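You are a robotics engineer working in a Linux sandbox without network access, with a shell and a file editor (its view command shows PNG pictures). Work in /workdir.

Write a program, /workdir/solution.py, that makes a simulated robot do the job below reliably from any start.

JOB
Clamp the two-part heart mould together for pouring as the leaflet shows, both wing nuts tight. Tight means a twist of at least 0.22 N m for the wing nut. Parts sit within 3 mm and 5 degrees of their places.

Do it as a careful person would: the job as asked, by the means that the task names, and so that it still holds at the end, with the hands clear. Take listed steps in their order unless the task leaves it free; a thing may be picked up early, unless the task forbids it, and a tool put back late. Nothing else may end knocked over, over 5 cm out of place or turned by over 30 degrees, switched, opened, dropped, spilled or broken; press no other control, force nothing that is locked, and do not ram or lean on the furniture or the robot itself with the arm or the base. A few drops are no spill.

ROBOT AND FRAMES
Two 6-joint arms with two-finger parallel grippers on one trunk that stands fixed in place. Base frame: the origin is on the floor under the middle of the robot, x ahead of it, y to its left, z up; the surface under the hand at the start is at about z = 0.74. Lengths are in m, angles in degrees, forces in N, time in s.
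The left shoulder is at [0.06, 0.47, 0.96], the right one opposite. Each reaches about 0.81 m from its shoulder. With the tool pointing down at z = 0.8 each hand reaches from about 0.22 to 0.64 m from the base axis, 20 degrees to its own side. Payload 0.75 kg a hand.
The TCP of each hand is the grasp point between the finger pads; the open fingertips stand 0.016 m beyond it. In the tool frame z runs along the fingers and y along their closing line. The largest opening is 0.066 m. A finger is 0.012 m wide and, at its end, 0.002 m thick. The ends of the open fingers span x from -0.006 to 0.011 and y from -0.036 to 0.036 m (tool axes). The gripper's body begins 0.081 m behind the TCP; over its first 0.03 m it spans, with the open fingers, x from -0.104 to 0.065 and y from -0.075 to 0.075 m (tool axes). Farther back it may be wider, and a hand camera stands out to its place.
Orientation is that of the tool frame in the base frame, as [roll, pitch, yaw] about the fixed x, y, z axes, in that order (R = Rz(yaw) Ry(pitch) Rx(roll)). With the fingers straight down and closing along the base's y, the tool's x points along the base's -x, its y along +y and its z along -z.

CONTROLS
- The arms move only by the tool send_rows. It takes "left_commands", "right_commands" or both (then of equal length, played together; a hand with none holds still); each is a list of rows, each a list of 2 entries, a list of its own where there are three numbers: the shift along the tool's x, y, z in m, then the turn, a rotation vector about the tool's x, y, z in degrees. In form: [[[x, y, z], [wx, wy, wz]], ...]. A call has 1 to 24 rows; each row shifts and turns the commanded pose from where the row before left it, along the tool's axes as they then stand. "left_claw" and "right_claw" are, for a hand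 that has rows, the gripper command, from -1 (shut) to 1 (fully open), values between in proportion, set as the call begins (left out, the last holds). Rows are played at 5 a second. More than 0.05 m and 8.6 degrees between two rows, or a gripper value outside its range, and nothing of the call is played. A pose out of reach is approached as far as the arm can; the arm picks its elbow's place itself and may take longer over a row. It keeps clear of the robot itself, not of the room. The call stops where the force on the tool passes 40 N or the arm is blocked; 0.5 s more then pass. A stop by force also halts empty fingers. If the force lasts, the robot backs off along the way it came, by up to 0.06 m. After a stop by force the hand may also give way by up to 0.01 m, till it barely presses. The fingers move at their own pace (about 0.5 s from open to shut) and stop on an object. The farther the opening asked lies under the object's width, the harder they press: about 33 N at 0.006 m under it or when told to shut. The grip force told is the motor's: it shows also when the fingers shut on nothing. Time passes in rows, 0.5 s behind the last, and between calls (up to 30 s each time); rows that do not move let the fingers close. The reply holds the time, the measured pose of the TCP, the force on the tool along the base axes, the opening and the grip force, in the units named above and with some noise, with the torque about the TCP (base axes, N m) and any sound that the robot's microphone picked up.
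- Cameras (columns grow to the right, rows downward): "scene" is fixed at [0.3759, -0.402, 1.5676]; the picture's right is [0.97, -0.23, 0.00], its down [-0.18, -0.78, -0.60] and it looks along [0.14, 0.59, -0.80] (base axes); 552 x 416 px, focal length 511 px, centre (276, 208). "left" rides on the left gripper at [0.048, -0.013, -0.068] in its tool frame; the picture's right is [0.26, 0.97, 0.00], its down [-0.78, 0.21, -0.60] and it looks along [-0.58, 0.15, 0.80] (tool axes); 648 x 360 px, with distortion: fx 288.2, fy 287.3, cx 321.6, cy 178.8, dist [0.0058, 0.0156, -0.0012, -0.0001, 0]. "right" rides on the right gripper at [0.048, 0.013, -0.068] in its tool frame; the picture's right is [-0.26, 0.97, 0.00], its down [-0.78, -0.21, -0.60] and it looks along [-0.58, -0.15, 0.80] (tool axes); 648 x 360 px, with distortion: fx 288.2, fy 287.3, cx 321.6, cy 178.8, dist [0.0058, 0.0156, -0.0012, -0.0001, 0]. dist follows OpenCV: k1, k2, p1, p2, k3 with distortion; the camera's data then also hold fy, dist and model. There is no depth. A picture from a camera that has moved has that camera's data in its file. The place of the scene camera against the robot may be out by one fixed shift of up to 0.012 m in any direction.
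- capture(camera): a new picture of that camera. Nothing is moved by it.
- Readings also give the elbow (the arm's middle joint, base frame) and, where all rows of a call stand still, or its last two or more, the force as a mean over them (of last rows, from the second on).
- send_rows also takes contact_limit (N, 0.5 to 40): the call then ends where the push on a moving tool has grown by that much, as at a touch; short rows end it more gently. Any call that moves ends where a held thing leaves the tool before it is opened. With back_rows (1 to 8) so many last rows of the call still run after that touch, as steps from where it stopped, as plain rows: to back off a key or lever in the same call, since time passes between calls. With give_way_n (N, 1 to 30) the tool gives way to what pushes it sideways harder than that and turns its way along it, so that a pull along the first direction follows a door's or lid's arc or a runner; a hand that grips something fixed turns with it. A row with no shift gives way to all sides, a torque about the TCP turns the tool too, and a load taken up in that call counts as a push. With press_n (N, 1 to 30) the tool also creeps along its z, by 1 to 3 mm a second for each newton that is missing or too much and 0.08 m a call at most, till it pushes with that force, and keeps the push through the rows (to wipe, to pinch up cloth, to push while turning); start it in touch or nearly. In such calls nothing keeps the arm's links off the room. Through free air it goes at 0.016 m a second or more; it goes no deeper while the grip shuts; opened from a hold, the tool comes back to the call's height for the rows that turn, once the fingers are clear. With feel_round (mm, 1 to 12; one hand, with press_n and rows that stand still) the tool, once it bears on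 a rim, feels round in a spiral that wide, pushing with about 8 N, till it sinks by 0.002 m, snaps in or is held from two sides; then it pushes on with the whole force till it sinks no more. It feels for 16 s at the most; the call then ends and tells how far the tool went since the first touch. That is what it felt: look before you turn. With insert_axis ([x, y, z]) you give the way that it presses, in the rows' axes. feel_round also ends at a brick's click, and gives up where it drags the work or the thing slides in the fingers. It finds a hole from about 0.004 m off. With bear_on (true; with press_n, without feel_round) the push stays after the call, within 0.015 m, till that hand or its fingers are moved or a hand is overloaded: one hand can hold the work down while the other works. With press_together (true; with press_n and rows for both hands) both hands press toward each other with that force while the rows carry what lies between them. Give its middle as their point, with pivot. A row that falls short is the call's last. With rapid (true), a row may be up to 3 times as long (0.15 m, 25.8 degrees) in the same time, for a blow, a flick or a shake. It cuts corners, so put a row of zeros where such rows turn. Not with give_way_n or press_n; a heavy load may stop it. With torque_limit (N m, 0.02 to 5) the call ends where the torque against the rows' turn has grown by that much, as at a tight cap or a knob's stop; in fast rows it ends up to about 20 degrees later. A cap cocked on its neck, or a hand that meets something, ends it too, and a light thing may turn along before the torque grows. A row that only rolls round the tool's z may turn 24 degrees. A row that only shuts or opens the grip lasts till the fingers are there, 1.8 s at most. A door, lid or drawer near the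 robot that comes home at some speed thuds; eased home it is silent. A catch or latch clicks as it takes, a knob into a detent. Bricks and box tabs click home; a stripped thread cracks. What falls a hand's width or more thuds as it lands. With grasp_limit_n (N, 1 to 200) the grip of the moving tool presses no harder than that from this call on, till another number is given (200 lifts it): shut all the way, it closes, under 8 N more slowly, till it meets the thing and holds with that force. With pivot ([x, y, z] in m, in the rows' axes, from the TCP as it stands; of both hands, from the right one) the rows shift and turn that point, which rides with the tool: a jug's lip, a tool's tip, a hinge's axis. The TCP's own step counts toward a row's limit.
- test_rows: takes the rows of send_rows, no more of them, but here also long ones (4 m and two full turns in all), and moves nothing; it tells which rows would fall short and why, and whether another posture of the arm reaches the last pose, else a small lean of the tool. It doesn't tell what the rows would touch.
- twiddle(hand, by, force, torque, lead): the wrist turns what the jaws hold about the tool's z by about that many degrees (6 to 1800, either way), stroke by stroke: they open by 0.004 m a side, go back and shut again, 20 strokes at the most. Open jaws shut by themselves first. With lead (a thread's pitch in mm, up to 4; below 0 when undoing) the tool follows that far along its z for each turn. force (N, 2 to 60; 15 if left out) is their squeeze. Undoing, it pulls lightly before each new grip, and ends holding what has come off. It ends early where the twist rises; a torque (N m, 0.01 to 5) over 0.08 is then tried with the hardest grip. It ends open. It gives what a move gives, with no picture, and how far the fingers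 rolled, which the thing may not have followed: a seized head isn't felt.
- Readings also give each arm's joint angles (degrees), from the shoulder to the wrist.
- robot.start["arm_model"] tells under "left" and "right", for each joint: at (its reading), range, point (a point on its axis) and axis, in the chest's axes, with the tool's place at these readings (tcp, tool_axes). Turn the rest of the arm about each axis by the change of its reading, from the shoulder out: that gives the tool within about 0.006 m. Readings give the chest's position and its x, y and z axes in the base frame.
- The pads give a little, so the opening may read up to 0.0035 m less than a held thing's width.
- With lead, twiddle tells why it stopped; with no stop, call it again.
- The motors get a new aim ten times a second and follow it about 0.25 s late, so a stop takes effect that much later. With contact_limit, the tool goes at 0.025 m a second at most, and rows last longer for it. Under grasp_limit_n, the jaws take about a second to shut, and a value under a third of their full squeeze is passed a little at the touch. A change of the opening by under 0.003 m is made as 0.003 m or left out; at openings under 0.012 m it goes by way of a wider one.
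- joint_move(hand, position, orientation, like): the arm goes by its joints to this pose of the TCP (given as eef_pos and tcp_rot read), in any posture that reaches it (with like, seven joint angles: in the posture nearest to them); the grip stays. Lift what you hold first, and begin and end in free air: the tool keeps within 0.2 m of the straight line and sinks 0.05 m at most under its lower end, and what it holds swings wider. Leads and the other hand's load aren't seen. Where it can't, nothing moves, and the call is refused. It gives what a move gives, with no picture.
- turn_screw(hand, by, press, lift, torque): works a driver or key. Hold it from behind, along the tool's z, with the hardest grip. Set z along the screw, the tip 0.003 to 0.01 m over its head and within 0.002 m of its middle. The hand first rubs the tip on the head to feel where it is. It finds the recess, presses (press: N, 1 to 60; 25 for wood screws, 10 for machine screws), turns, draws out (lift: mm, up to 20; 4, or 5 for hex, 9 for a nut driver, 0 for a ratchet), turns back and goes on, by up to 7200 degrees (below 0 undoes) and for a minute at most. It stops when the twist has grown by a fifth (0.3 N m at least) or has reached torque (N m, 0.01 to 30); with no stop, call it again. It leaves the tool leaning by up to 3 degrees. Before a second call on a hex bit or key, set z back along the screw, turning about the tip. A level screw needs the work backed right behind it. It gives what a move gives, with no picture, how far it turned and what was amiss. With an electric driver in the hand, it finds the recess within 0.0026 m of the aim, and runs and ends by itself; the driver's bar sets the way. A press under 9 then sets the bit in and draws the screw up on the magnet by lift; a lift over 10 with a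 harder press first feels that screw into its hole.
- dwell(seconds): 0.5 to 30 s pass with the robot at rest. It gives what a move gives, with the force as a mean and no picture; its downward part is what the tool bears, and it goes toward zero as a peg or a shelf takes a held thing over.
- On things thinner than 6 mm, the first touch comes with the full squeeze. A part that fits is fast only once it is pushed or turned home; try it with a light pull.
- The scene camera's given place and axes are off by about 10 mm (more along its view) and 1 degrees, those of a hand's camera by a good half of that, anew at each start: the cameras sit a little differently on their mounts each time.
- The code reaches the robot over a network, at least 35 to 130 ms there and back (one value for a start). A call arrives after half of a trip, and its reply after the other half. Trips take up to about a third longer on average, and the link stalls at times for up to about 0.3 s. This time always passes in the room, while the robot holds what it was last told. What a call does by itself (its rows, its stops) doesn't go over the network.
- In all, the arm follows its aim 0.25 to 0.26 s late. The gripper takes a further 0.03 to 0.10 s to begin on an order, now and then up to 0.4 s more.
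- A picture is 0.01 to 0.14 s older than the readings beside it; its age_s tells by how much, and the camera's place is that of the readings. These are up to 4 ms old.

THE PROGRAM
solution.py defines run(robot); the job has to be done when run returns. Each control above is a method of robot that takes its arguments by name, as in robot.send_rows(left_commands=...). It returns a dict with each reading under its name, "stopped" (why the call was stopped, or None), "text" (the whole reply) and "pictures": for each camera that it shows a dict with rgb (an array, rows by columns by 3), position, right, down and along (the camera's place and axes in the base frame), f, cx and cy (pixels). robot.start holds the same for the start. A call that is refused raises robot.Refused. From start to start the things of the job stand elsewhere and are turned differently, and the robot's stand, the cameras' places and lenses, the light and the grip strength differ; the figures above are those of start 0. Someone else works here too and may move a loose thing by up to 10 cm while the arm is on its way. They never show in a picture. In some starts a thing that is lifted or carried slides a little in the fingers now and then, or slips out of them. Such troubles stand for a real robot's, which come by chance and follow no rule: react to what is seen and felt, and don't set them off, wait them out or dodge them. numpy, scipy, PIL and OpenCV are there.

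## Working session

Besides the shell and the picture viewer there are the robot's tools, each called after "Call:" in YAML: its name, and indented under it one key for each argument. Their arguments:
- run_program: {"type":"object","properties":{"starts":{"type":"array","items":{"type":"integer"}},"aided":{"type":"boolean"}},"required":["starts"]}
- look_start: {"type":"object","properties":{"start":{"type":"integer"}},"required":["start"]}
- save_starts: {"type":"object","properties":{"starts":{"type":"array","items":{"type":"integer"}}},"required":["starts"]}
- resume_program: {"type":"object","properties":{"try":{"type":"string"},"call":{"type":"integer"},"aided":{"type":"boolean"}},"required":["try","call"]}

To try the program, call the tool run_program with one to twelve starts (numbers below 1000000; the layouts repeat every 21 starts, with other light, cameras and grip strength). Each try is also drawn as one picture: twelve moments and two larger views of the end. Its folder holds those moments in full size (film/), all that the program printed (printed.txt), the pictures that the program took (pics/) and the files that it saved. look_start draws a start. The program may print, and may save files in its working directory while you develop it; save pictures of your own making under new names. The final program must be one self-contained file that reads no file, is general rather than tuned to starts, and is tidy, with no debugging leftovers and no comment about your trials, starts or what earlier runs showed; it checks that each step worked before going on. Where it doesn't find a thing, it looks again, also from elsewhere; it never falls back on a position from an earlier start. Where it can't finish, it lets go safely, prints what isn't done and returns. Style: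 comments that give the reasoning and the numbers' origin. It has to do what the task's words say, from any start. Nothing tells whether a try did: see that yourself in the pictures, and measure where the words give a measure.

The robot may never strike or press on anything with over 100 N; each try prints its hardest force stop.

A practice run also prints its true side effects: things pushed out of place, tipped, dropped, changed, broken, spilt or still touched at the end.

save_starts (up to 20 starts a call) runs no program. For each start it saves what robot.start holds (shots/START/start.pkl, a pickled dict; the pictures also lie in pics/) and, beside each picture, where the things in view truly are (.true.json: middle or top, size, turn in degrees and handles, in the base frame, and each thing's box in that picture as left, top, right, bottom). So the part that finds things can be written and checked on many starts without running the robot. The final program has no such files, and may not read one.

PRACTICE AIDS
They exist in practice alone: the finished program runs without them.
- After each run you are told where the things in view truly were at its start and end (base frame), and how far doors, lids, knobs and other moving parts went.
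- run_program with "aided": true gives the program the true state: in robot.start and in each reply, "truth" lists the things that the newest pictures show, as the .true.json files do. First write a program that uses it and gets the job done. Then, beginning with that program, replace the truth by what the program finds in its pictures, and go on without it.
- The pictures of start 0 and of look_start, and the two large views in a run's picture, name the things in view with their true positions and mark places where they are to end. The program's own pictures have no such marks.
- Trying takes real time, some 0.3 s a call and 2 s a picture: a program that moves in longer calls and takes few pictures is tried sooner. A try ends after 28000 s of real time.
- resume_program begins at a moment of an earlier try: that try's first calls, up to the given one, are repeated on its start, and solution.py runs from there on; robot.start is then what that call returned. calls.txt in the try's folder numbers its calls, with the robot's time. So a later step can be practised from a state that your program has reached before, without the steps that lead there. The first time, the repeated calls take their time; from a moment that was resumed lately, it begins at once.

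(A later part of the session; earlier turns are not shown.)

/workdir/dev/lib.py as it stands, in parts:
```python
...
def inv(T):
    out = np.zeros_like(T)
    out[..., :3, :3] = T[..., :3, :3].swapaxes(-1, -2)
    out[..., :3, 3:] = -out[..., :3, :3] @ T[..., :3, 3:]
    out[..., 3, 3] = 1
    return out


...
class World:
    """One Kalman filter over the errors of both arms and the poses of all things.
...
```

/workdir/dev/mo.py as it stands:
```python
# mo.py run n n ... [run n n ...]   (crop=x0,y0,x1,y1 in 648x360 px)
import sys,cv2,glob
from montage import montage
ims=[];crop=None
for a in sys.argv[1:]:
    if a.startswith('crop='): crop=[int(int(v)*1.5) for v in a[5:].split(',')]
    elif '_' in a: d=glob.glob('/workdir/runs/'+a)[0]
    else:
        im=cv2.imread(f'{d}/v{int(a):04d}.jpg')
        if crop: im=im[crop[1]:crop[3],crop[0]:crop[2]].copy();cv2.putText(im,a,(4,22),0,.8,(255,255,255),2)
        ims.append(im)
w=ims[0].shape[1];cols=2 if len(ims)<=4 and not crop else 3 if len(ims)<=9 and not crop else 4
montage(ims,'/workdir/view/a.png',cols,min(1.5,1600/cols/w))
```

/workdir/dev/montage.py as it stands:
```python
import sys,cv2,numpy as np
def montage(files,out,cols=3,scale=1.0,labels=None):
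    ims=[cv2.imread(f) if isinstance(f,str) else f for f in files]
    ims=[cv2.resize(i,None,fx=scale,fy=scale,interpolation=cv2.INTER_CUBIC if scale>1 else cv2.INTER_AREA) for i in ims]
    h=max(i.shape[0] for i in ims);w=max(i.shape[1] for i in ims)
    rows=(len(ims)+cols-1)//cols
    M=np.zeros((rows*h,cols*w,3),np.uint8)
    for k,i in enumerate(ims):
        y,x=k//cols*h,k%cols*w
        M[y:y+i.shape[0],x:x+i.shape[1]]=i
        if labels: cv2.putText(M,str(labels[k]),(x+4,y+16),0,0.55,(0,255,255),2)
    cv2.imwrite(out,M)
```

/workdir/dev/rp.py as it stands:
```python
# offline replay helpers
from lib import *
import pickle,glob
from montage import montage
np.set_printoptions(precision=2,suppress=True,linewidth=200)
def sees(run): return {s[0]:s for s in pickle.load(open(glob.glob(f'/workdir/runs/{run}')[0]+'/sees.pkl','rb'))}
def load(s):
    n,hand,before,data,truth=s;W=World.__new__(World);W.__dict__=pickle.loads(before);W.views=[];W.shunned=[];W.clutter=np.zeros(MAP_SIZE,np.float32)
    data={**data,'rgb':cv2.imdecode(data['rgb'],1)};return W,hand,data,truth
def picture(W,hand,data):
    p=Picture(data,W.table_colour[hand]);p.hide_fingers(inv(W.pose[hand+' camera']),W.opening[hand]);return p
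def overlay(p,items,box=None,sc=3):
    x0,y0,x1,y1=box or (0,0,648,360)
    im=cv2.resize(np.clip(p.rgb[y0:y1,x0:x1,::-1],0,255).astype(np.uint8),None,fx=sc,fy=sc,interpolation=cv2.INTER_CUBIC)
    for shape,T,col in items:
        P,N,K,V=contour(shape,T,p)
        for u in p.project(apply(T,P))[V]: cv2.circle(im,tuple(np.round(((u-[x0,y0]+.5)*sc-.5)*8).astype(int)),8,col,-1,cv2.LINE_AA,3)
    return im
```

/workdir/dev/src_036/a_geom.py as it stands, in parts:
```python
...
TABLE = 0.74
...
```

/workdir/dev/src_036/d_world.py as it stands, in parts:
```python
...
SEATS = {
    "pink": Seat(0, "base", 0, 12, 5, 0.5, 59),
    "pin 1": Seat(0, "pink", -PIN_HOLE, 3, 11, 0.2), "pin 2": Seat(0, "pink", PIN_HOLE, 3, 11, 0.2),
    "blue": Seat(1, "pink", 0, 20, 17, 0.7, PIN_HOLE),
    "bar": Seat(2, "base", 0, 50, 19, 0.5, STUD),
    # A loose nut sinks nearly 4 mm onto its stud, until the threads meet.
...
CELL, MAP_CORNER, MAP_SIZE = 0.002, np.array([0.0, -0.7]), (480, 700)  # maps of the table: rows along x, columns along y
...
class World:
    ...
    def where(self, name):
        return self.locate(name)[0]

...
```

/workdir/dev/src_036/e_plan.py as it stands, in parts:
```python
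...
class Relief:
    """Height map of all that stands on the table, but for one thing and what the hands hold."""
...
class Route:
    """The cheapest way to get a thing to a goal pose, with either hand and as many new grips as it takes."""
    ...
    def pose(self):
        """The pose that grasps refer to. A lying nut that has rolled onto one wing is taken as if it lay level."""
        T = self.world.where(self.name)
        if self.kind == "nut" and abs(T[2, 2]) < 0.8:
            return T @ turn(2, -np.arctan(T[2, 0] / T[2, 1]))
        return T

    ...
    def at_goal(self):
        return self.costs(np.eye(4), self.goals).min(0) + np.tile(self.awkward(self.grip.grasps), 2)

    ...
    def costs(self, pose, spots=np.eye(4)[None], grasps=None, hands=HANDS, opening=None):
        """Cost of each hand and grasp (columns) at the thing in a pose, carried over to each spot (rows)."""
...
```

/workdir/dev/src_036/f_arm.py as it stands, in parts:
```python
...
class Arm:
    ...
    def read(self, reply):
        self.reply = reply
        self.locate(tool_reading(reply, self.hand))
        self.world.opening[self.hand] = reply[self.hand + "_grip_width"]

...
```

```bash
cd /workdir/runs; head -c 5000 036_start119/out.txt; echo ...; tail -n 8 036_start119/out.txt | cut -c1-400
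```

```text
   0 ===== lay the pink half in the fence t=0 real=0
   0 travel 1 0.012
   1 travel 1 0.012
   4   see r base:0.91/165 block:0.75/89[-11.3 225.9   0.   24.8   0. ] nut 1:0.94/39 nut 2:0.91/30
   4 travel 1 0.012
   7   see r base:0.89/51 block:0.68/140[ -5.  218.3   0.   25.2   0. ] nut 1:0.98/48 nut 2:0.96/45 funnel:0.98/146
   7 travel 1 0.012
  10   see r base:0.98/31 funnel:0.95/122 nut 1:0.85/47 nut 2:0.97/39
  10 travel 1 0.012
  11 travel 1 0.012
  14   see l base:0.78/145 block:0.71/121 nut 1:0.82/29
  14 travel 1 0.012
  17   see l base:0.88/70 block:0.55/142 funnel:0.82/20 nut 2:0.79/29 pink:0.95/199 blue:0.98/158
  17 travel 1 0.012
  20   see l base:0.89/87 pink:0.99/170 blue:0.90/158 block!:0.39/52
  20 travel 1 0.012
  21 travel 1 0.012
  24   see r block:0.57/160[ -8.9 224.8   0.   25.9   0. ] nut 2:0.97/16 bar:0.59/220[ 133.  -218.1    0.   -19.3    0. ]
  24 travel 1 0.012
  27   see r base:0.90/44 block:0.71/220[ -9.  223.4   0.1  25.9   0. ] funnel:0.91/200 nut 1:0.87/19 nut 2:0.92/57
  27 travel 1 0.012
  30   see r nut 1:0.89/52
  30 travel 1 0.012
  33   see r bar!:0.19/204 funnel:0.97/26 nut 2:0.95/75
  33 travel 1 0.012
  36   see r bar!:0.00/24 funnel:0.95/184 nut 1:0.94/72 nut 2:0.96/18
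  36 travel 1 0.012
  39   see r funnel:0.93/191 nut 2:0.90/50
  39 travel 1 0.012
  40 travel 1 0.012
  43   see l base:0.74/91 blue:0.79/71 block!:0.24/220
  43 travel 1 0.012
  46   see l base:0.91/121 pink:0.97/95 blue:0.94/97 bar!:0.00/49 block:0.70/218[ -8.7 222.6   0.2  25.9   0.1]
  46 travel 1 0.012
  49   see l base:0.91/93
  49 travel 1 0.012
  52   see l pink:0.94/79 blue:1.00/220
  52 travel 1 0.012
  55   see l pink:1.00/220 blue:0.99/104
  55 travel 1 0.012
  58   see l pink:0.97/101 blue:0.88/67
  58 travel 1 0.012
  59 travel 1 0.012
  62   see r bar!:0.00/36
  62 travel 1 0.012
  65   see r funnel:0.98/44
  65 travel 1 0.012
  68   see r 
  68 travel 1 0.012
  69 travel 1 0.012
  72   see l blue:0.49/34
  72 travel 1 0.012
  75   see l 
  75 travel 1 0.012
  78   see l 
  78 travel 1 0.012
  79 travel 1 0.012
  82   see r bar:0.59/220[ 133.9 -218.7    0.   -19.5    0. ] block:0.60/160[ -9.2 222.8   0.2  25.9   0.1] nut 2:0.95/23
  82 travel 1 0.012
  85   see r base:0.87/73 block:0.66/185[ -9.3 222.7   0.2  25.9   0.1] funnel:0.96/128 nut 1:0.89/63 nut 2:0.91/57
  85 travel 1 0.012
  88   see r base:0.93/85 nut 1:0.90/74
  88 travel 1 0.012
  91   see r base:0.86/17 bar!:0.26/143 block!:0.05/26 funnel:0.98/25 nut 1:0.64/42 nut 2:0.96/44
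  91 travel 1 0.012
  94   see r bar!:0.01/79 funnel:0.94/184 nut 1:0.97/59 nut 2:0.96/59
  94 travel 1 0.012
  97   see r funnel:0.99/28 nut 1:0.96/53 nut 2:0.92/52
  97 travel 1 0.012
  98 travel 1 0.012
 101   see l pink:0.97/23 blue:0.94/83 bar!:0.44/136 block!:0.38/150
 101 travel 1 0.012
 104   see l base:0.94/114 pink:0.97/100 blue:0.96/79 bar!:0.00/21 block:0.68/220[ -9.3 222.8   0.2  25.9   0.1]
 104 travel 1 0.012
 105 travel 1 0.012
 108   see r base:0.82/60 pink:0.98/193
 108 travel 1 0.012
 109 travel 1 0.012
 112   see l pink:0.92/83 blue:1.00/220
 112 travel 1 0.012
 115   see l pink:0.98/220 blue:0.99/194 block!:0.05/17
 115 travel 1 0.012
 118   see l pink:0.98/130 blue:0.84/144
 118 travel 1 0.012
 119 travel 1 0.012
 122   see r bar!:0.14/97
 122 travel 1 0.012
 125   see r 
 125 travel 1 0.012
 128   see r 
 128 travel 1 0.012
 129 travel 1 0.012
 132   see l blue:0.50/34
 132 travel 1 0.012
 135   see l pink!:0.92/15 blue!:0.89/10
 135 travel 1 0.012
 138   see l pink!:0.85/11
 138 UNFINISHED can't find pin 1, pin 2
 138 travel 1 0.012
 139 END t=160.1 real=241
...
 132   see l blue:0.50/34
 132 travel 1 0.012
 135   see l pink!:0.92/15 blue!:0.89/10
 135 travel 1 0.012
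 138   see l pink!:0.85/11
 138 UNFINISHED can't find pin 1, pin 2
 138 travel 1 0.012
 139 END t=160.1 real=241
```

```bash
cd /workdir/dev; export OMP_NUM_THREADS=1; python3 mo.py 036_start119 4 7 24 27
```

```text
(no output)
```

View /workdir/view/a.png

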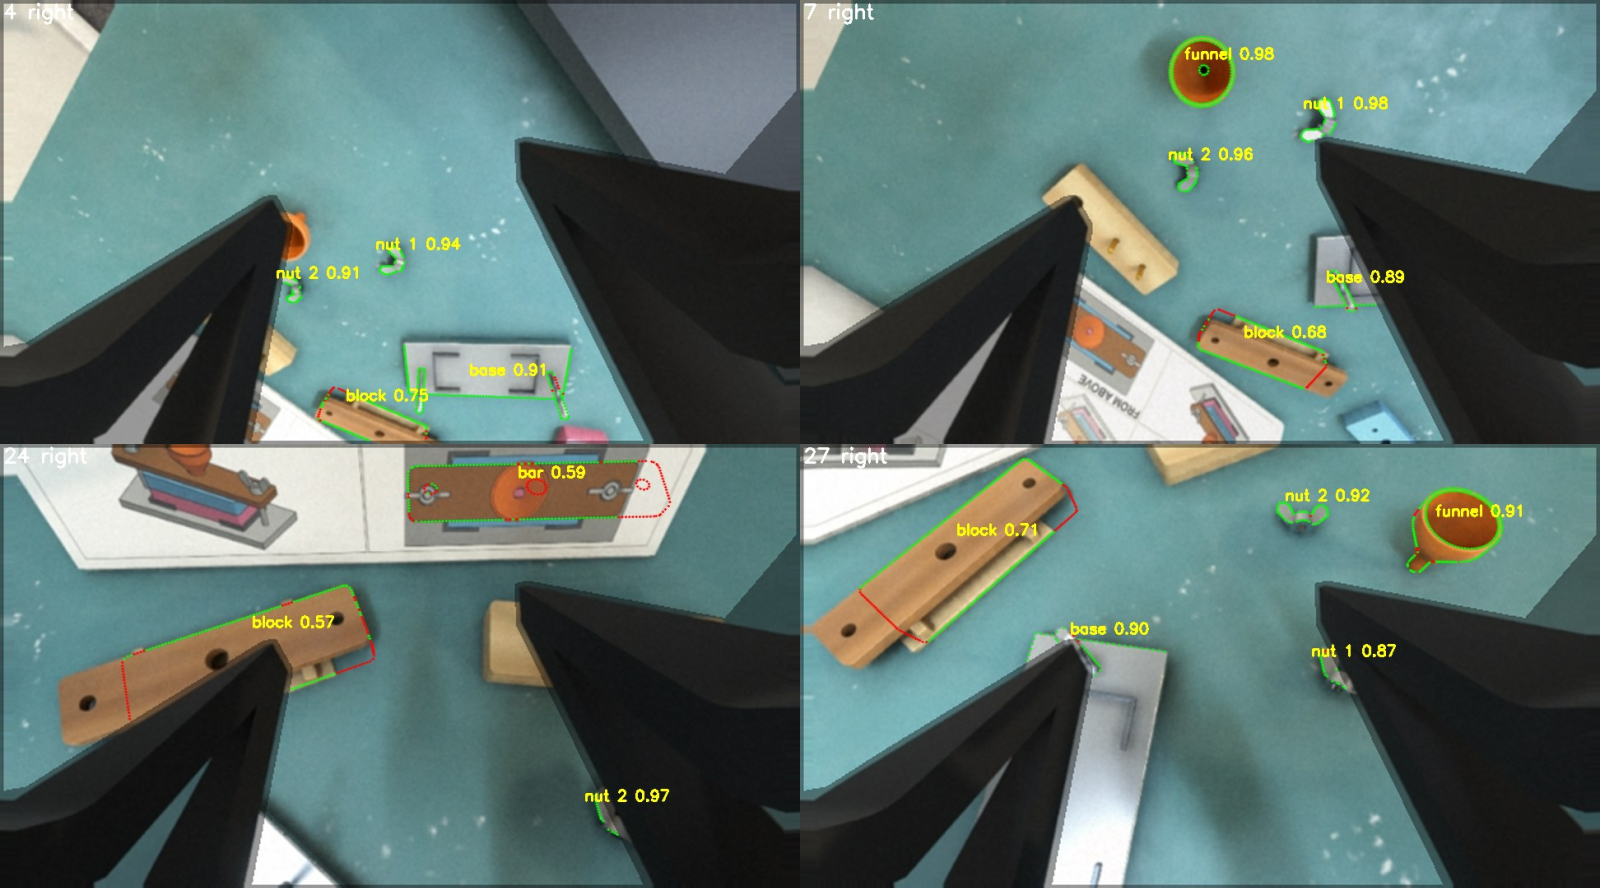

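```bash
cd /workdir/dev; export OMP_NUM_THREADS=1; cat > t1.py <<'E'
import re,glob,collections
st=collections.defaultdict(list)
for d in sorted(glob.glob('/workdir/runs/03[456]_start*')):
    seen=set();k=0
    for l in open(d+'/out.txt'):
        if ' route ' in l: break
        if ' see ' not in l: continue
        k+=1
        for m in re.finditer(r'(base|pink|blue|bar|block|funnel|pin \d|nut \d)(!?):([\d.]+)/(\d+)',l):
            if m[1] not in seen: seen.add(m[1]);st[m[1].split()[0]].append((float(m[3]),int(m[4]),d[-12:],k))
    print(d[-12:],k,end='; ')
print()
for n,v in st.items(): print(n,sorted(v)[:9])
E
python3 t1.py
```

```text
s/034_start0 6; s/034_start1 6; /034_start10 6; /034_start12 6; /034_start18 16; s/034_start2 6; /034_start20 6; s/034_start3 11; s/034_start5 6; s/034_start6 6; s/034_start8 6; s/034_start9 6; s/035_start0 6; /035_start11 6; /035_start13 6; /035_start14 6; /035_start15 6; /035_start16 6; /035_start17 6; /035_start18 6; /035_start19 11; s/035_start4 6; s/035_start7 6; s/035_start9 6; 036_start105 6; 036_start106 6; 036_start107 6; 036_start108 11; 036_start110 6; 036_start111 6; 036_start113 6; 036_start114 6; 036_start115 6; 036_start117 6; 036_start119 42; 036_start125 6; 
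pink [(0.79, 104, 's/034_start3', 1), (0.84, 79, '036_start117', 1), (0.85, 98, '/034_start12', 1), (0.88, 191, '/035_start14', 5), (0.9, 121, 's/034_start0', 1), (0.91, 121, 's/035_start0', 1), (0.92, 105, '/035_start15', 1), (0.92, 111, '/035_start17', 1), (0.93, 122, '036_start105', 1)]
block [(0.75, 89, '036_start119', 1), (0.91, 135, '/035_start17', 3), (0.93, 169, 's/034_start5', 2), (0.94, 163, 's/034_start8', 2), (0.94, 178, 's/034_start1', 2), (0.95, 130, '/035_start18', 1), (0.95, 162, 's/034_start6', 2), (0.95, 177, '036_start106', 2), (0.96, 163, '036_start111', 2)]
funnel [(0.74, 126, '036_start117', 1), (0.76, 94, '036_start125', 3), (0.81, 144, 's/034_start1', 1), (0.82, 121, '/035_start13', 1), (0.85, 118, 's/034_start6', 3), (0.85, 126, '036_start115', 2), (0.86, 101, '/034_start20', 3), (0.86, 122, '036_start111', 3), (0.86, 124, 's/035_start0', 1)]
pin [(0.73, 22, '/035_start13', 2), (0.76, 28, '036_start108', 2), (0.78, 21, 's/034_start1', 2), (0.79, 21, '036_start125', 1), (0.79, 24, '/034_start12', 2), (0.79, 24, '/035_start11', 2), (0.79, 29, '036_start117', 2), (0.8, 22, '036_start114', 1), (0.81, 22, 's/035_start4', 2)]
nut [(0.78, 24, 's/034_start2', 1), (0.83, 28, 's/035_start9', 1), (0.85, 28, 's/034_start9', 1), (0.85, 29, '036_start114', 1), (0.89, 30, '036_start110', 1), (0.9, 31, '/035_start16', 1), (0.91, 30, '036_start119', 1), (0.91, 33, 's/034_start1', 2), (0.92, 27, '036_start111', 1)]
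bar [(0.59, 220, '036_start119', 7), (0.68, 147, 's/034_start1', 1), (0.69, 119, '/035_start14', 1), (0.71, 134, '036_start115', 1), (0.71, 157, '/034_start12', 1), (0.72, 194, 's/034_start3', 2), (0.73, 188, '036_start111', 2), (0.74, 134, '/035_start11', 1), (0.75, 113, 's/034_start5', 1)]
base [(0.73, 119, 's/034_start1', 1), (0.75, 140, '/035_start16', 1), (0.76, 135, 's/034_start3', 1), (0.77, 126, '036_start108', 1), (0.82, 150, 's/035_start4', 1), (0.83, 171, 's/035_start0', 5), (0.83, 172, 's/034_start0', 5), (0.84, 139, '036_start115', 1), (0.84, 195, '036_start105', 5)]
blue [(0.66, 109, '036_start111', 2), (0.66, 179, '/034_start18', 16), (0.74, 130, 's/034_start3', 2), (0.77, 130, '036_start108', 2), (0.8, 96, '036_start113', 2), (0.83, 165, '036_start125', 5), (0.84, 176, '/034_start20', 5), (0.87, 110, '/035_start13', 2), (0.87, 136, '/034_start12', 2)]
```

```bash
cd /workdir/runs; awk '$1>=425 && $1<=560' 036_start106/out.txt | cut -c1-230 | head -90
```

```text
 425   rolled True -28.5 0.2 0.0217 [0.12, -0.13, -0.01]
 426   rolled True 71.4 0.3 0.0221 [-0.12, 0.14, 0.05]
 427   rolled True 130.3 0.5 0.0221 [0.15, -0.08, 0.03]
 431   see r base:0.84/103[ 0.3 -4.   0.1 -0.4  0.1] nut 1:0.72/92[-0.6 -4.5 -0.2 -0.   0.6]
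 431 stroke -90 gap 0.62 [ 0.21 -0.96 -0.02]
 434 ===== run the second nut down t=492.3 real=977
 434 route nut 2 left 11.4 False [ 0. 10. 10.] 100.0
 434 travel 1 0.012
 436 travel 1 0.012
 439   see l nut 2:0.87/95[ 0.9 -4.8  0.4  0.   0. ]
 439 travel 1 0.012
 442   see l nut 2!:0.00/121
 442 TROUBLE nut 2 does not show
 444 travel 1 0.012
 448   see l pink!:0.15/48 nut 2!:0.00/91
 448 TROUBLE nut 2 is not where it was
 448 travel 1 0.012
 451   see l base:0.83/72[ 0.3 -4.   0.2 -0.4  0.1] pink!:0.26/48 blue:0.95/79 bar:0.94/146 nut 2:0.88/43[ 1.5 -5.  -0.6 -1.7 -1. ]
 451 route nut 2 left inf False [ 0.  3. 26.] 0.0
 451 TROUBLE nut 2 is out of reach
 453 travel 1 0.012
 454 travel 1 0.012
 458   see r base!:0.96/10 pink:0.80/20 blue!:0.68/15 bar:0.94/25 nut 1!:0.67/11 nut 2:0.95/57[ 0.9 -4.6 -0.6 -0.8 -1. ]
 458 route nut 2 left inf False [ 0.  3. 26.] 0.0
 458 TROUBLE nut 2 is out of reach
 460 travel 1 0.012
 463   see r base!:0.90/11 pink:0.83/18 blue!:0.70/14 bar:0.94/24
 463 travel 1 0.012
 466   see r base:0.78/55[ 0.3 -4.   0.2 -0.4  0.1] pink!:0.22/31 blue:0.94/59 bar:0.94/149 block:0.99/51 funnel:0.95/147 nut 1:0.86/30
 466 travel 1 0.012
 469   see r block:0.95/179 funnel:0.94/102
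 469 travel 1 0.012
 472   see r base:0.62/26[ 0.4 -4.   0.2 -0.4  0.1] pink!:0.27/10 blue:0.81/28 bar:0.88/45 block:0.98/158 funnel:0.93/65 nut 1:0.90/38
 472 travel 1 0.012
 473 travel 1 0.012
 476   see l base!:0.58/21 pink:0.60/45 blue:0.57/86 bar:0.86/113 block!:0.98/8 nut 1:0.83/25
 476 travel 1 0.012
 479   see l base:0.75/22[ 0.4 -4.   0.1 -0.4  0.1] pink!:0.29/19 blue:0.88/22 bar:0.77/49 block:0.96/46
 479 travel 1 0.012
 482   see l base!:0.93/11 pink!:0.35/68 blue:0.80/60 bar:0.81/28 nut 1:0.84/40
 482 travel 1 0.012
 483 travel 1 0.012
 486   see r base:0.80/47[ 0.4 -4.   0.1 -0.4  0.1] pink!:0.61/13 blue!:0.67/9 bar!:0.57/13 block:0.98/79
 486 travel 1 0.012
 489   see r base:0.93/39[ 0.4 -4.   0.1 -0.4  0.1] pink!:0.01/12 blue!:0.74/14 bar:0.92/48 block:0.98/192 funnel:0.76/45 nut 1:0.84/66
 489 travel 1 0.012
 492   see r base:0.89/24[ 0.4 -4.   0.1 -0.4  0.1] pink:0.75/48 blue:0.94/72 bar:0.88/117 nut 1:0.86/51
 492 travel 1 0.012
 495   see r block:0.73/133
 495 travel 1 0.012
 498   see r block:1.00/77 funnel:0.94/193
 498 travel 1 0.012
 501   see r block:0.95/53 funnel:0.91/193
 501 travel 1 0.012
 502 travel 1 0.012
 505   see l base:0.90/18[ 0.4 -4.   0.1 -0.4  0.1] blue!:0.54/18 bar!:0.65/18
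 505 travel 1 0.012
 508   see l base:0.85/65[ 0.4 -4.   0.1 -0.4  0.1] pink!:0.33/57 blue:0.95/77 bar:0.92/143 block:0.97/68
 508 travel 1 0.012
 511   see l base:0.82/19[ 0.4 -4.   0.1 -0.4  0.1] pink:0.59/58 blue:0.75/54 bar:0.88/84
 511 travel 1 0.012
 514   see l 
 514 travel 1 0.012
 517   see l 
 517 travel 1 0.012
 520   see l base:0.80/26[ 0.4 -4.   0.1 -0.4  0.1] pink!:0.43/27 blue:0.91/32 bar:0.81/79
 520 travel 1 0.012
 521 travel 1 0.012
 524   see r funnel:0.90/184
 524 travel 1 0.012
 527   see r funnel:0.94/140
 527 travel 1 0.012
 530   see r 
 530 travel 1 0.012
 531 travel 1 0.012
 534   see l 
 534 travel 1 0.012
 537   see l 
 537 travel 2 0.012
 541   see l 
 541 travel 1 0.012
 542 travel 1 0.012
 545   see r block:0.97/145
 545 travel 1 0.012
 548   see r pink!:0.98/8 bar!:0.80/10 block:0.98/126 nut 2:0.95/61[ 1.2 -4.8 -0.6 -1.6 -1. ]
 548 route nut 2 left inf False [ 0.  3. 26.] 0.0
 548 TROUBLE nut 2 is out of reach
 550 travel 1 0.012
 553   see r base!:0.97/10 pink:0.89/19 blue!:0.71/14 bar:0.94/25 nut 2:0.96/57[ 0.8 -4.6 -0.6 -0.7 -1. ]
 553 route nut 2 left inf False [ 0.  3. 26.] 0.0
```

```bash
cd /workdir/dev; export OMP_NUM_THREADS=1; python3 mo.py 036_start106 439 451 458 548
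```

```text
(no output)
```

View /workdir/view/a.png

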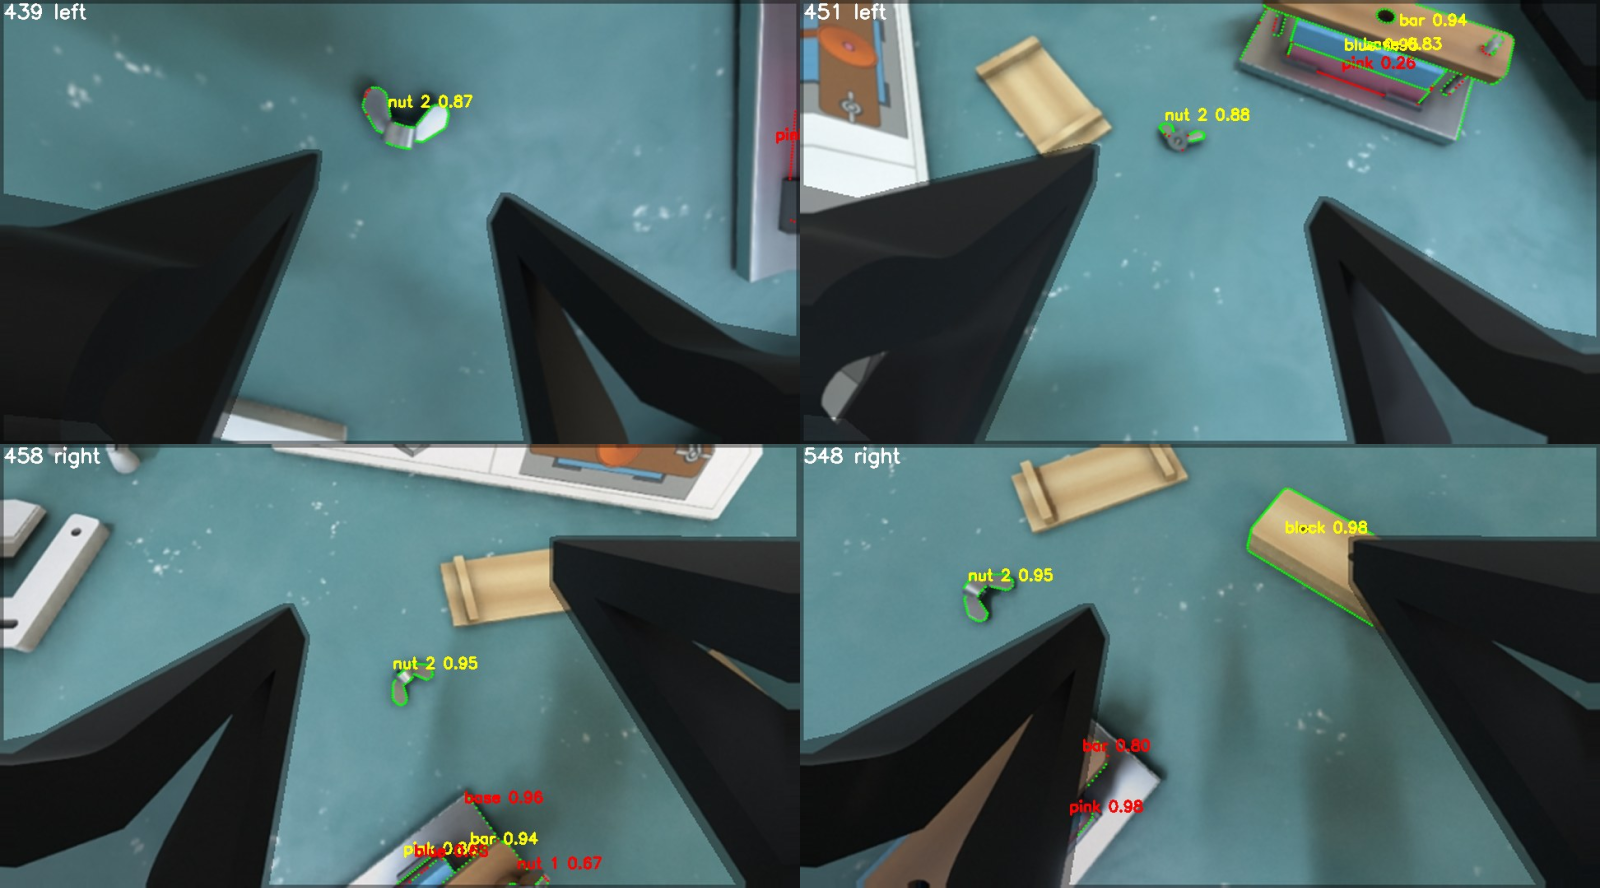

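```bash
cd /workdir/dev; export OMP_NUM_THREADS=1; cat > t1.py <<'E'
from rp import *
import zlib
s=pickle.loads(zlib.decompress(open('/workdir/runs/036_start106/cp_434.pkl','rb').read()))
S=sees('036_start106');W,h,d,t=load(S[458]);W.clutter=s['world']['clutter'];W.bare=s['world']['bare']
T=W.where('nut 2');print(T.round(4))
R=Relief(W,'nut 2')
im=np.clip((R.near-TABLE)/0.08*255,0,255).astype(np.uint8);im=cv2.applyColorMap(im,cv2.COLORMAP_JET)
c=((T[:2,3]-MAP_CORNER)/CELL).astype(int);cv2.circle(im,(int(c[1]),int(c[0])),5,(255,255,255),1)
cv2.imwrite('/workdir/view/a.png',cv2.resize(im[::-1,::-1],None,fx=1.6,fy=1.6))
goal=W.where('base')@SEATS['nut 2'].pose
r=Route(W,'nut 2',goal);print(r.cost,r.costs(r.pose())[0].min(),r.at_goal().min())
W.clutter*=0
r=Route(W,'nut 2',goal);print(r.cost,r.costs(r.pose())[0].min(),r.at_goal().min())
E
python3 t1.py
```

```text
Traceback (most recent call last):
  File "/workdir/dev/t1.py", line 5, in <module>
    T=W.where('nut 2');print(T.round(4))
  File "/workdir/dev/lib.py", line 646, in where
    return self.locate(name)[0]
           ~~~~~~~~~~~^^^^^^
  File "/workdir/dev/lib.py", line 631, in locate
    T, J = self.locate(self.parent[name])
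                       ~~~~~~~~~~~^^^^^^
KeyError: 'nut 2'
```

```bash
cd /workdir/dev; export OMP_NUM_THREADS=1; sed -i 's/load(S\[458\])/load(S[553])/' t1.py; sed -i "s/^T=W.where('nut 2')/W.see(h,d) if 0 else None;W.doubted=[];W.clutter0=W.clutter;W.see(h,d);T=W.where('nut 2')/" t1.py; python3 t1.py
```

```text
[[ 0.87 -0.23 -0.44  0.52]
 [-0.5  -0.39 -0.78  0.06]
 [ 0.01  0.89 -0.45  0.75]
 [ 0.    0.    0.    1.  ]]
inf inf 2.78379334163626e-05
inf inf 2.78379334163626e-05
```

```bash
cd /workdir/runs; grep -n "set the funnel" 036_start107/out.txt; awk '/set the funnel/{f=1} f' 036_start107/out.txt | grep -v travel | cut -c1-260 | head -48
```

```text
381: 588 ===== set the funnel in t=759.9 real=1731
 588 ===== set the funnel in t=759.9 real=1731
 588 route funnel right 1.1 False [-1. -0. 54.] 15.0
 593   see r pink!:0.00/34 bar:0.83/105[-1.4 -0.3 -0.3  0.7  0. ] funnel:0.95/182[-1.2  0.1 -0.1  0.   0.1]
 596   see r bar:0.82/27[-1.4 -0.3 -0.2  0.7  0.1] funnel:0.95/184[-1.2  0.  -0.1  0.   0.1]
 597   advance [(-0.0, -0.4, -0.6)]
 597   align [0.4]
 600   advance [(2.7, -1.0, 8.8), (0.7, -0.3, 3.2), (-0.3, -0.2, -0.1)]
 600   align [0.4]
 601 width 0.0458
 605   see r bar:0.87/30[-1.4 -0.3 -0.2  0.7  0.1] funnel^:0.92/139[-0.5 -0.4  0.5  0.   0.3]
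 605 destination [ 0.43 -0.01  0.78] True
 610   see r bar:0.87/50[-1.5 -0.2 -0.2  0.7  0.1] funnel^:0.79/139[-2.  -0.2  1.4  0.   0.2]
 611   advance [(1.0, 0.4, -0.7)]
 613   see r bar:0.81/40[-1.5 -0.2 -0.2  0.7  0.1] funnel^:0.81/139[-1.5  0.   1.   0.   0.1]
 614   advance [(1.0, -0.1, 0.6)]
 615   align [1.0, 0.6]
 618   advance [(0.2, 0.6, 19.7), (-0.1, 0.6, 15.0), (0.2, 0.4, 14.5)]
 619   feel [-0.41  0.37] [-0.02  0.27 10.91] 1.2
 620   feel [ 0.07 -0.77] [-0.22 -0.61 10.12] 1.3
 621   feel [0.58 0.76] [ 0.39 -0.25 10.  ] 1.9
 622   feel [-1.08 -0.19] [ 0.36 -0.36 10.06] 2.8
 623   feel [ 1.04 -0.66] [ 0.53 -0.32 10.06] 3.1
 624   feel [-0.35  1.3 ] [0.97 0.13 9.9 ] 3.5
 625   feel [-0.67 -1.29] [-0.66 -1.12  9.91] 3.5
 626   feel [1.46 0.53] [1.17 0.92 9.76] 3.5
 627   feel [-1.53  0.63] [ 0.07 -0.09  9.85] 3.5
 628   feel [ 0.74 -1.58] [ 0.09 -0.35  9.96] 3.5
 629   feel [0.55 1.74] [0.95 0.69 9.52] 3.5
 630   feel [-1.65 -0.96] [ 0.04 -0.32  9.31] 3.5
 631   feel [ 1.94 -0.42] [0.84 0.43 8.49] 3.5
 632   feel [-1.18  1.68] [0.57 0.52 8.24] 3.5
 635   see r pink!:0.43/36 bar:0.89/41[-1.5  0.8 -0.2  0.7  0.1] funnel^:0.82/126[-1.7  0.6  1.3  0.   0. ]
 635 left 8.2 proud 8.7
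 638   advance [(0.3, 0.9, 0.0)]
 640   see r blue!:0.00/60 bar!:0.03/41 funnel^:0.80/140[-1.4  0.4  1.   0.  -0.6]
 642   advance [(0.2, 0.4, 1.6), (0.1, 0.0, -2.0)]
 642   align [0.1]
 643   advance [(2.8, 2.7, 22.5)]
 644   feel [-0.41  0.37] [ 0.78  1.55 18.51] 2.0
 645   feel [ 0.07 -0.77] [-0.39 -0.24 18.53] 2.2
 646   feel [0.58 0.76] [ 1.76  1.09 18.59] 1.6
 647   feel [-1.08 -0.19] [ 0.27  0.75 18.38] 2.6
 648   feel [ 1.04 -0.66] [-0.67 -0.53 18.81] 3.1
 649   feel [-0.35  1.3 ] [ 1.45  4.22 19.03] 1.2
 650   feel [-0.67 -1.29] [ 1.36  1.26 18.34] 3.1
 651   feel [1.46 0.53] [ 0.34 -0.82 18.46] 2.4
 652   feel [-1.53  0.63] [-0.07 -0.94 18.33] 3.5
 653   feel [ 0.74 -1.58] [ 0.27 -0.76 18.75] 3.5
```

```bash
cd /workdir/dev; cat fin.py; cat ins2.py
```

```text
# fin.py run...: last true poses relative to the base (x,y,z mm, yaw, tilt), plus estimate bar-blue
import sys,glob,pickle,numpy as np
from lib import *
np.set_printoptions(precision=1,suppress=True,linewidth=200)
Z={'pink mould half':.762,'blue mould half':.781,'clamp bar':.794,'pouring funnel':.805}
for run in sys.argv[1:]:
  for d in sorted(glob.glob(f'/workdir/runs/{run}_start*'),key=lambda d:int(d.split('start')[1])):
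    if '===== funnel' not in open(d+'/out.txt').read(): continue
    S=pickle.load(open(d+'/sees.pkl','rb'));known={}
    for s in S:
        for t in s[4]: known[t['name']]=t
    b=known['clamp base'];a=np.radians(b['yaw']);R=np.array([[np.cos(a),np.sin(a),0],[-np.sin(a),np.cos(a),0],[0,0,1]])
    W=World.__new__(World);W.__dict__=pickle.loads(S[-1][2])
    est=[(inv(W.where('base'))@W.where(n))[:2,3]*1e3 for n in ('pink','blue','bar')]
    print(d.split('/')[-1],*[f"{n[:4]}{R@(np.array(known[n]['centre'])-[*b['centre'][:2],z])*1e3}{known[n]['tilt']}" for n,z in Z.items()],'est',*est,'D',np.linalg.norm(est[1]-est[2]).round(1))
# true offsets from seat at each "left" line and the following "placed?" line
import sys,glob,re,pickle,numpy as np
np.set_printoptions(precision=1,suppress=True)
NM={'pink':'pink mould half','blue':'blue mould half','bar':'clamp bar','funnel':'pouring funnel','nut':'wing nut','pin':'core pin'}
Z=dict(pink=.762,blue=.781,bar=.794,funnel=.805,nut=.816,pin=.772)
for d in sorted(glob.glob(f'/workdir/runs/{sys.argv[1]}_start*'),key=lambda d:int(d.split('start')[1])):
    L=pickle.load(open(d+'/log.pkl','rb'));TR={n:r['truth'] for n,nm,k,r in L if nm=='capture'};known={}
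    for l in open(d+'/out.txt'):
        n=int(l.split()[0]) if l.split() and l.split()[0].isdigit() else None
        if n in TR:
            for t in TR[n]: known[t['name']]=t
        m=re.match(r' *\d+ route (\w+)',l)
        if m: k=m.group(1)
        if re.match(r' *\d+ (left|placed\?) ',l) and k in sys.argv[2:]:
            host=known['pink mould half' if k=='pin' else 'clamp base'];a=np.radians(host['yaw']);R=np.array([[np.cos(a),np.sin(a),0],[-np.sin(a),np.cos(a),0],[0,0,1]])
            c=[(R@(np.array(t['centre'])-[*host['centre'][:2],Z[k]])*1e3,t['tilt']) for t in TR.get(n,[]) if t['name']==NM[k]]
            print(d.split('start')[1],k,l.strip()[:75],'| true',*[f'{a} {b}' for a,b in c if np.linalg.norm(a)<100])
```

```bash
cd /workdir/dev; export OMP_NUM_THREADS=1; cat > t1.py <<'E'
import sys,glob,pickle,re
from lib import *
np.set_printoptions(precision=1,suppress=True,linewidth=200)
for d in sorted(glob.glob('/workdir/runs/03[456]_start*')):
    txt=open(d+'/out.txt').read()
    m=re.search(r'(\d+) ===== (set the )?funnel',txt)
    if not m: continue
    n0=int(m[1]);rest=txt[m.end():]
    lefts=re.findall(r'(\d+) left ([-\d.]+) proud',rest)
    if not lefts: continue
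    S=[s for s in pickle.load(open(d+'/sees.pkl','rb')) if s[0]<int(lefts[0][0])-3][-1]
    W=World.__new__(World);W.__dict__=pickle.loads(S[2])
    est=[(inv(W.where('base'))@W.where(n))[:2,3]*1e3 for n in ('pink','blue','bar')]
    first=rest[:rest.index(' left ' + lefts[0][1])]
    fe=re.findall(r'feel \[.*?\] \[ *[-\d.]+ +[-\d.]+ +([-\d.]+) *\]',first)
    print(d.split('/')[-1],*est,'D',np.linalg.norm(est[1]-est[2]).round(1),[l[1] for l in lefts][:4],'feel',' '.join(f'{float(x):.0f}' for x in fe))
E
python3 t1.py
```

```text
034_start1 [-0.5 -0.2] [-2.2  0. ] [ 1.  -0.2] D 3.2 ['13.3', '2.6', '0.9', '0.5'] feel 15 15 15 15 15 15 14 14 14 14 14 13 13 13
034_start10 [-0.5 -0.5] [-2.1 -1.3] [0.8 0.8] D 3.6 ['-0.6'] feel 14 7 7 7 7 6 4
034_start2 [-0.3 -0.4] [ 0.6 -0.6] [ 0.9 -0.5] D 0.3 ['1.0'] feel 
034_start20 [0.2 0.4] [ 0.9 -0.3] [0.1 1.1] D 1.6 ['-0.4'] feel 10
034_start3 [ 0.6 -0.5] [ 1.5 -0.4] [0.7 0.3] D 1.0 ['0.7'] feel 
034_start6 [ 0.7 -0.5] [ 1.4 -1.7] [ 0.4 -0.3] D 1.8 ['0.8', '0.9'] feel 15 14 10
034_start8 [-0.7  0.2] [-1.  -0.1] [ 0.1 -0.6] D 1.2 ['0.1'] feel 
035_start11 [-0.1  0.2] [-0.9  1.4] [ 0.4 -0.9] D 2.6 ['-2.1'] feel 7 6 4
035_start13 [0.4 0.2] [ 2.6 -0.5] [0.5 0.1] D 2.1 ['-2.3'] feel 7 7 7 4
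035_start14 [-0.5 -0.3] [-1.  -0.6] [0.5 0.5] D 1.9 ['10.3'] feel 16 15 16 15 15 15 14 13 13 13 13 12 11 10
035_start15 [-0.5  0.3] [-1.  -0.4] [ 0.2 -0.1] D 1.2 ['-2.3'] feel 11 -2 -2
035_start16 [0.7 0.8] [1.  1.9] [0.6 0.2] D 1.7 ['3.1', '2.7'] feel 14 14 14 14 13 12 11
035_start17 [ 0.2 -0.3] [-0.  -0.9] [ 0.4 -0.7] D 0.4 ['-2.3'] feel 2 -2 -2
035_start18 [0.5 0.2] [ 0.6 -0.2] [-0.2 -0.3] D 0.8 ['-2.1'] feel 16 13 -2
035_start19 [-0.3 -0.1] [ 0.3 -0.6] [-0.6 -0.3] D 0.9 ['-2.9'] feel 15 15 10 6 3
035_start4 [-0.2  0.6] [-0.1  1.5] [-0.   0.6] D 1.0 ['-3.0'] feel 13 -3 -3
035_start7 [0.6 0.9] [0.8 1.5] [0.7 0.2] D 1.3 ['-2.8'] feel 14 -2 -3
035_start9 [-0.6 -0.3] [-0.6 -0.7] [-0.1 -0.2] D 0.7 ['-2.6'] feel -2 -2 -3
036_start105 [-0.5 -0.5] [ 0.6 -0.6] [0.1 0.8] D 1.5 ['0.1'] feel 18 18 18 17 14
036_start107 [-0.5 -0.4] [-1.5 -1.5] [ 0.7 -0.4] D 2.5 ['8.2', '18.1', '17.7', '18.4'] feel 11 10 10 10 10 10 10 10 10 10 10 9 8 8
036_start108 [ 0.2 -0.4] [ 1.1 -0.1] [-0.2 -0.3] D 1.3 ['0.7'] feel 11 10 10 9 8
036_start110 [-0.3 -0.4] [ 0.9 -0.3] [0.5 0.5] D 0.9 ['-0.2'] feel -0 -0 -0
036_start111 [-0.3 -0.6] [-1.4  0.3] [0.4 0.2] D 1.8 ['0.5'] feel 11 8 1
036_start113 [-0.5 -0.5] [-1.3 -1.2] [ 0.8 -0.4] D 2.3 ['-0.3'] feel 0 -0 -0
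036_start114 [0.7 0. ] [0.4 0.8] [-0.5 -0.2] D 1.3 ['0.4'] feel 1 0 0
036_start115 [-0.2 -0.7] [-1.5 -2.5] [0.8 0.1] D 3.4 ['8.4', '-0.6'] feel 10 10 10 10 10 10 10 10 10 9 9 9 9 8
036_start125 [-0.3 -0.4] [ 0.5 -1.4] [ 0.1 -0.7] D 0.8 ['-0.0'] feel -0 0 -0
```

```bash
cd /workdir/dev; export OMP_NUM_THREADS=1; sed -i "s/if '===== funnel' not in open(d+'\/out.txt').read(): continue/if not any(k in open(d+'\/out.txt').read() for k in ('===== funnel','===== set the funnel')): continue/" fin.py; python3 fin.py 034 035 036; grep -h "placed? blue" /workdir/runs/036*/out.txt
```

```text
034_start1 pink[-0.8 -0.6  0. ]0 blue[-0.8 -0.6  0. ]0 clam[ 0.6 -0.8  0. ]0 pour[-0.8 -0.6  0. ]0 est [-0.5 -0.2] [-2.1 -0. ] [ 1.  -0.2] D 3.1
034_start2 pink[0. 0. 0.]0 blue[1.  0.1 0. ]0 clam[1.  0.1 0. ]0 pour[1.  0.1 0. ]0 est [-0.3 -0.4] [ 0.6 -0.6] [ 0.9 -0.5] D 0.3
034_start3 pink[-1.  -0.1  0. ]0 blue[-2.1  0.7  0. ]0 clam[-1.  -0.1  0. ]0 pour[-2.1  0.7  0. ]0 est [ 0.6 -0.5] [ 1.5 -0.4] [0.7 0.3] D 1.0
034_start6 pink[-1.3  0.4  0. ]0 blue[-1.8  1.3  0. ]0 clam[-0.9 -0.5  0. ]0 pour[-1.3  0.4  0. ]0 est [ 0.7 -0.5] [ 1.4 -1.7] [ 0.4 -0.3] D 1.8
034_start8 pink[0. 0. 0.]0 blue[0. 0. 0.]0 clam[ 0.5 -0.9  0. ]0 pour[0. 0. 0.]0 est [-0.7  0.2] [-1.  -0.1] [ 0.1 -0.6] D 1.2
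034_start10 pink[0. 0. 0.]0 blue[-1.1 -0.9  0. ]0 clam[0. 0. 0.]0 pour[-1.1 -0.9  0. ]0 est [-0.5 -0.5] [-2.1 -1.3] [0.8 0.8] D 3.6
034_start20 pink[0.9 0.5 0. ]0 blue[ 1.4 -0.4  0. ]0 clam[0.9 0.5 0. ]0 pour[ 1.4 -0.4  0. ]0 est [0.2 0.4] [ 0.9 -0.2] [0.1 1.1] D 1.5
035_start4 pink[ 0.1 -1.   0. ]0 blue[-0.9 -1.1  0. ]0 clam[-0.9 -1.1  0. ]0 pour[ 0.2 -2.   0. ]0 est [-0.2  0.6] [-0.1  1.5] [-0.   0.5] D 1.0
035_start7 pink[-1.1 -0.9  0. ]0 blue[-1.1 -0.9  0. ]0 clam[-1.   0.1  0. ]0 pour[-1.1 -0.9  0. ]0 est [0.6 0.9] [0.8 1.6] [0.7 0.2] D 1.3
035_start9 pink[-0.2 -1.4  0. ]0 blue[-0.8 -0.6  0. ]0 clam[0. 0. 0.]0 pour[-0.8 -0.6  0. ]0 est [-0.6 -0.2] [-0.6 -0.7] [-0.1 -0.2] D 0.7
035_start11 pink[1. 0. 0.]0 blue[ 1. -1.  0.]0 clam[0. 0. 0.]0 pour[1. 0. 0.]0 est [-0.1  0.2] [-0.9  1.4] [ 0.4 -0.9] D 2.6
035_start13 pink[-1.  -0.2  0. ]0 blue[-3.1  0.4  0. ]0 clam[-1.  -0.2  0. ]0 pour[-2.  -0.4  0. ]0 est [0.4 0.2] [ 2.6 -0.5] [0.6 0.1] D 2.1
035_start14 pink[0. 0. 0.]0 blue[-0.8 -0.6  0. ]0 clam[0.8 0.6 0. ]0 pour[207.3 119.  -40. ]180 est [-0.6 -0.2] [-0.8 -0.6] [0.5 0.6] D 1.7
035_start15 pink[0. 0. 0.]0 blue[0.7 0.8 0. ]0 clam[0. 0. 0.]0 pour[0.7 0.8 0. ]0 est [-0.5  0.3] [-1.  -0.4] [ 0.2 -0.1] D 1.2
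035_start16 pink[-0.9 -1.1  0. ]0 blue[-1.8 -2.2  0. ]0 clam[-1.  -0.1  0. ]0 pour[-0.9 -1.1  0. ]0 est [0.7 0.8] [1. 2.] [0.7 0.3] D 1.7
035_start17 pink[0.3 1.  0. ]0 blue[ 1.  -0.3  0. ]0 clam[ 1.  -0.3  0. ]0 pour[ 0.7 -1.2  0. ]0 est [ 0.2 -0.3] [-0.  -0.9] [ 0.4 -0.7] D 0.4
035_start18 pink[0. 0. 0.]0 blue[-1.2 -0.7  0. ]0 clam[-0.3 -1.   0. ]0 pour[-1.2 -0.7  0. ]0 est [0.5 0.2] [ 0.6 -0.2] [-0.2 -0.3] D 0.8
035_start19 pink[0. 0. 0.]0 blue[1.4 0.4 0. ]0 clam[ 0.9 -0.5  0. ]0 pour[1.4 0.4 0. ]0 est [-0.3 -0.1] [ 0.3 -0.6] [-0.6 -0.3] D 0.9
036_start105 pink[ 1. -0.  0.]0 blue[0. 1. 0.]0 clam[-1.  0.  0.]0 pour[0. 1. 0.]0 est [-0.5 -0.5] [ 0.6 -0.6] [0.1 0.7] D 1.5
036_start107 pink[-1.  -0.1  0. ]0 blue[0. 0. 0.]0 clam[1.  0.1 0. ]0 pour[ 3.7 -4.5 26. ]0 est [-0.5 -0.4] [-1.5 -1.5] [ 0.7 -0.3] D 2.5
036_start108 pink[0. 0. 0.]0 blue[-1.  -0.2  0. ]0 clam[0. 0. 0.]0 pour[-1.  -0.2  0. ]0 est [ 0.2 -0.4] [ 1.1 -0.1] [-0.2 -0.3] D 1.3
036_start110 pink[ 0.9 -0.5  0. ]0 blue[ 0.9 -0.5  0. ]0 clam[1.4 0.3 0. ]0 pour[1.4 0.3 0. ]0 est [-0.3 -0.4] [ 0.9 -0.3] [0.5 0.6] D 0.9
036_start111 pink[0. 0. 0.]0 blue[-0.9 -0.5  0. ]0 clam[0. 0. 0.]0 pour[-0.9 -0.5  0. ]0 est [-0.3 -0.6] [-1.4  0.4] [0.4 0.2] D 1.8
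036_start113 pink[-0.9 -0.5  0. ]0 blue[-0.4 -1.3  0. ]0 clam[-0.4 -1.3  0. ]0 pour[-0.4 -1.3  0. ]0 est [-0.5 -0.5] [-1.3 -1.2] [ 0.8 -0.4] D 2.3
036_start114 pink[0. 0. 0.]0 blue[0.2 1.4 0. ]0 clam[-1.4  0.2  0. ]0 pour[0. 0. 0.]0 est [0.7 0.1] [0.4 0.8] [-0.5 -0.2] D 1.3
036_start115 pink[0. 0. 0.]0 blue[-0.1 -1.   0. ]0 clam[ 1.  -0.1  0. ]0 pour[-0.1 -1.   0. ]0 est [-0.2 -0.7] [-1.4 -2.5] [0.8 0.1] D 3.4
036_start125 pink[-0.9 -0.5  0. ]0 blue[ 1.  -1.7  0. ]0 clam[ 0.5 -0.9  0. ]0 pour[ 1.  -1.7  0. ]0 est [-0.3 -0.4] [ 0.5 -1.4] [ 0.1 -0.6] D 0.9
 265 placed? blue True [ 1.21 -0.62  0.15 -0.06 -0.05 -0.  ]
 205 placed? blue True [-0.75 -0.66  0.2  -0.09  0.17  0.07]
 186 placed? blue True [-0.99 -1.21  0.16 -0.11 -0.05  0.38]
 465 placed? blue True [ 0.8  -0.08  0.21 -0.    0.14  0.28]
 231 placed? blue True [ 0.33 -0.15  0.28 -0.25  0.33  0.16]
 228 placed? blue True [-1.15  0.81  0.18  0.1  -0.04  0.25]
 182 placed? blue True [-1.03 -1.16  0.06  0.23  0.11  0.63]
 284 placed? blue True [-0.4   0.92  0.13 -0.12 -0.01 -0.19]
 192 placed? blue True [-1.2  -2.06  0.13  0.08 -0.01 -0.31]
 216 placed? blue True [-0.92  0.65  0.14 -0.09 -0.1   0.02]
 206 placed? blue True [ 0.74 -0.61  0.09  0.02  0.03 -0.6 ]
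```

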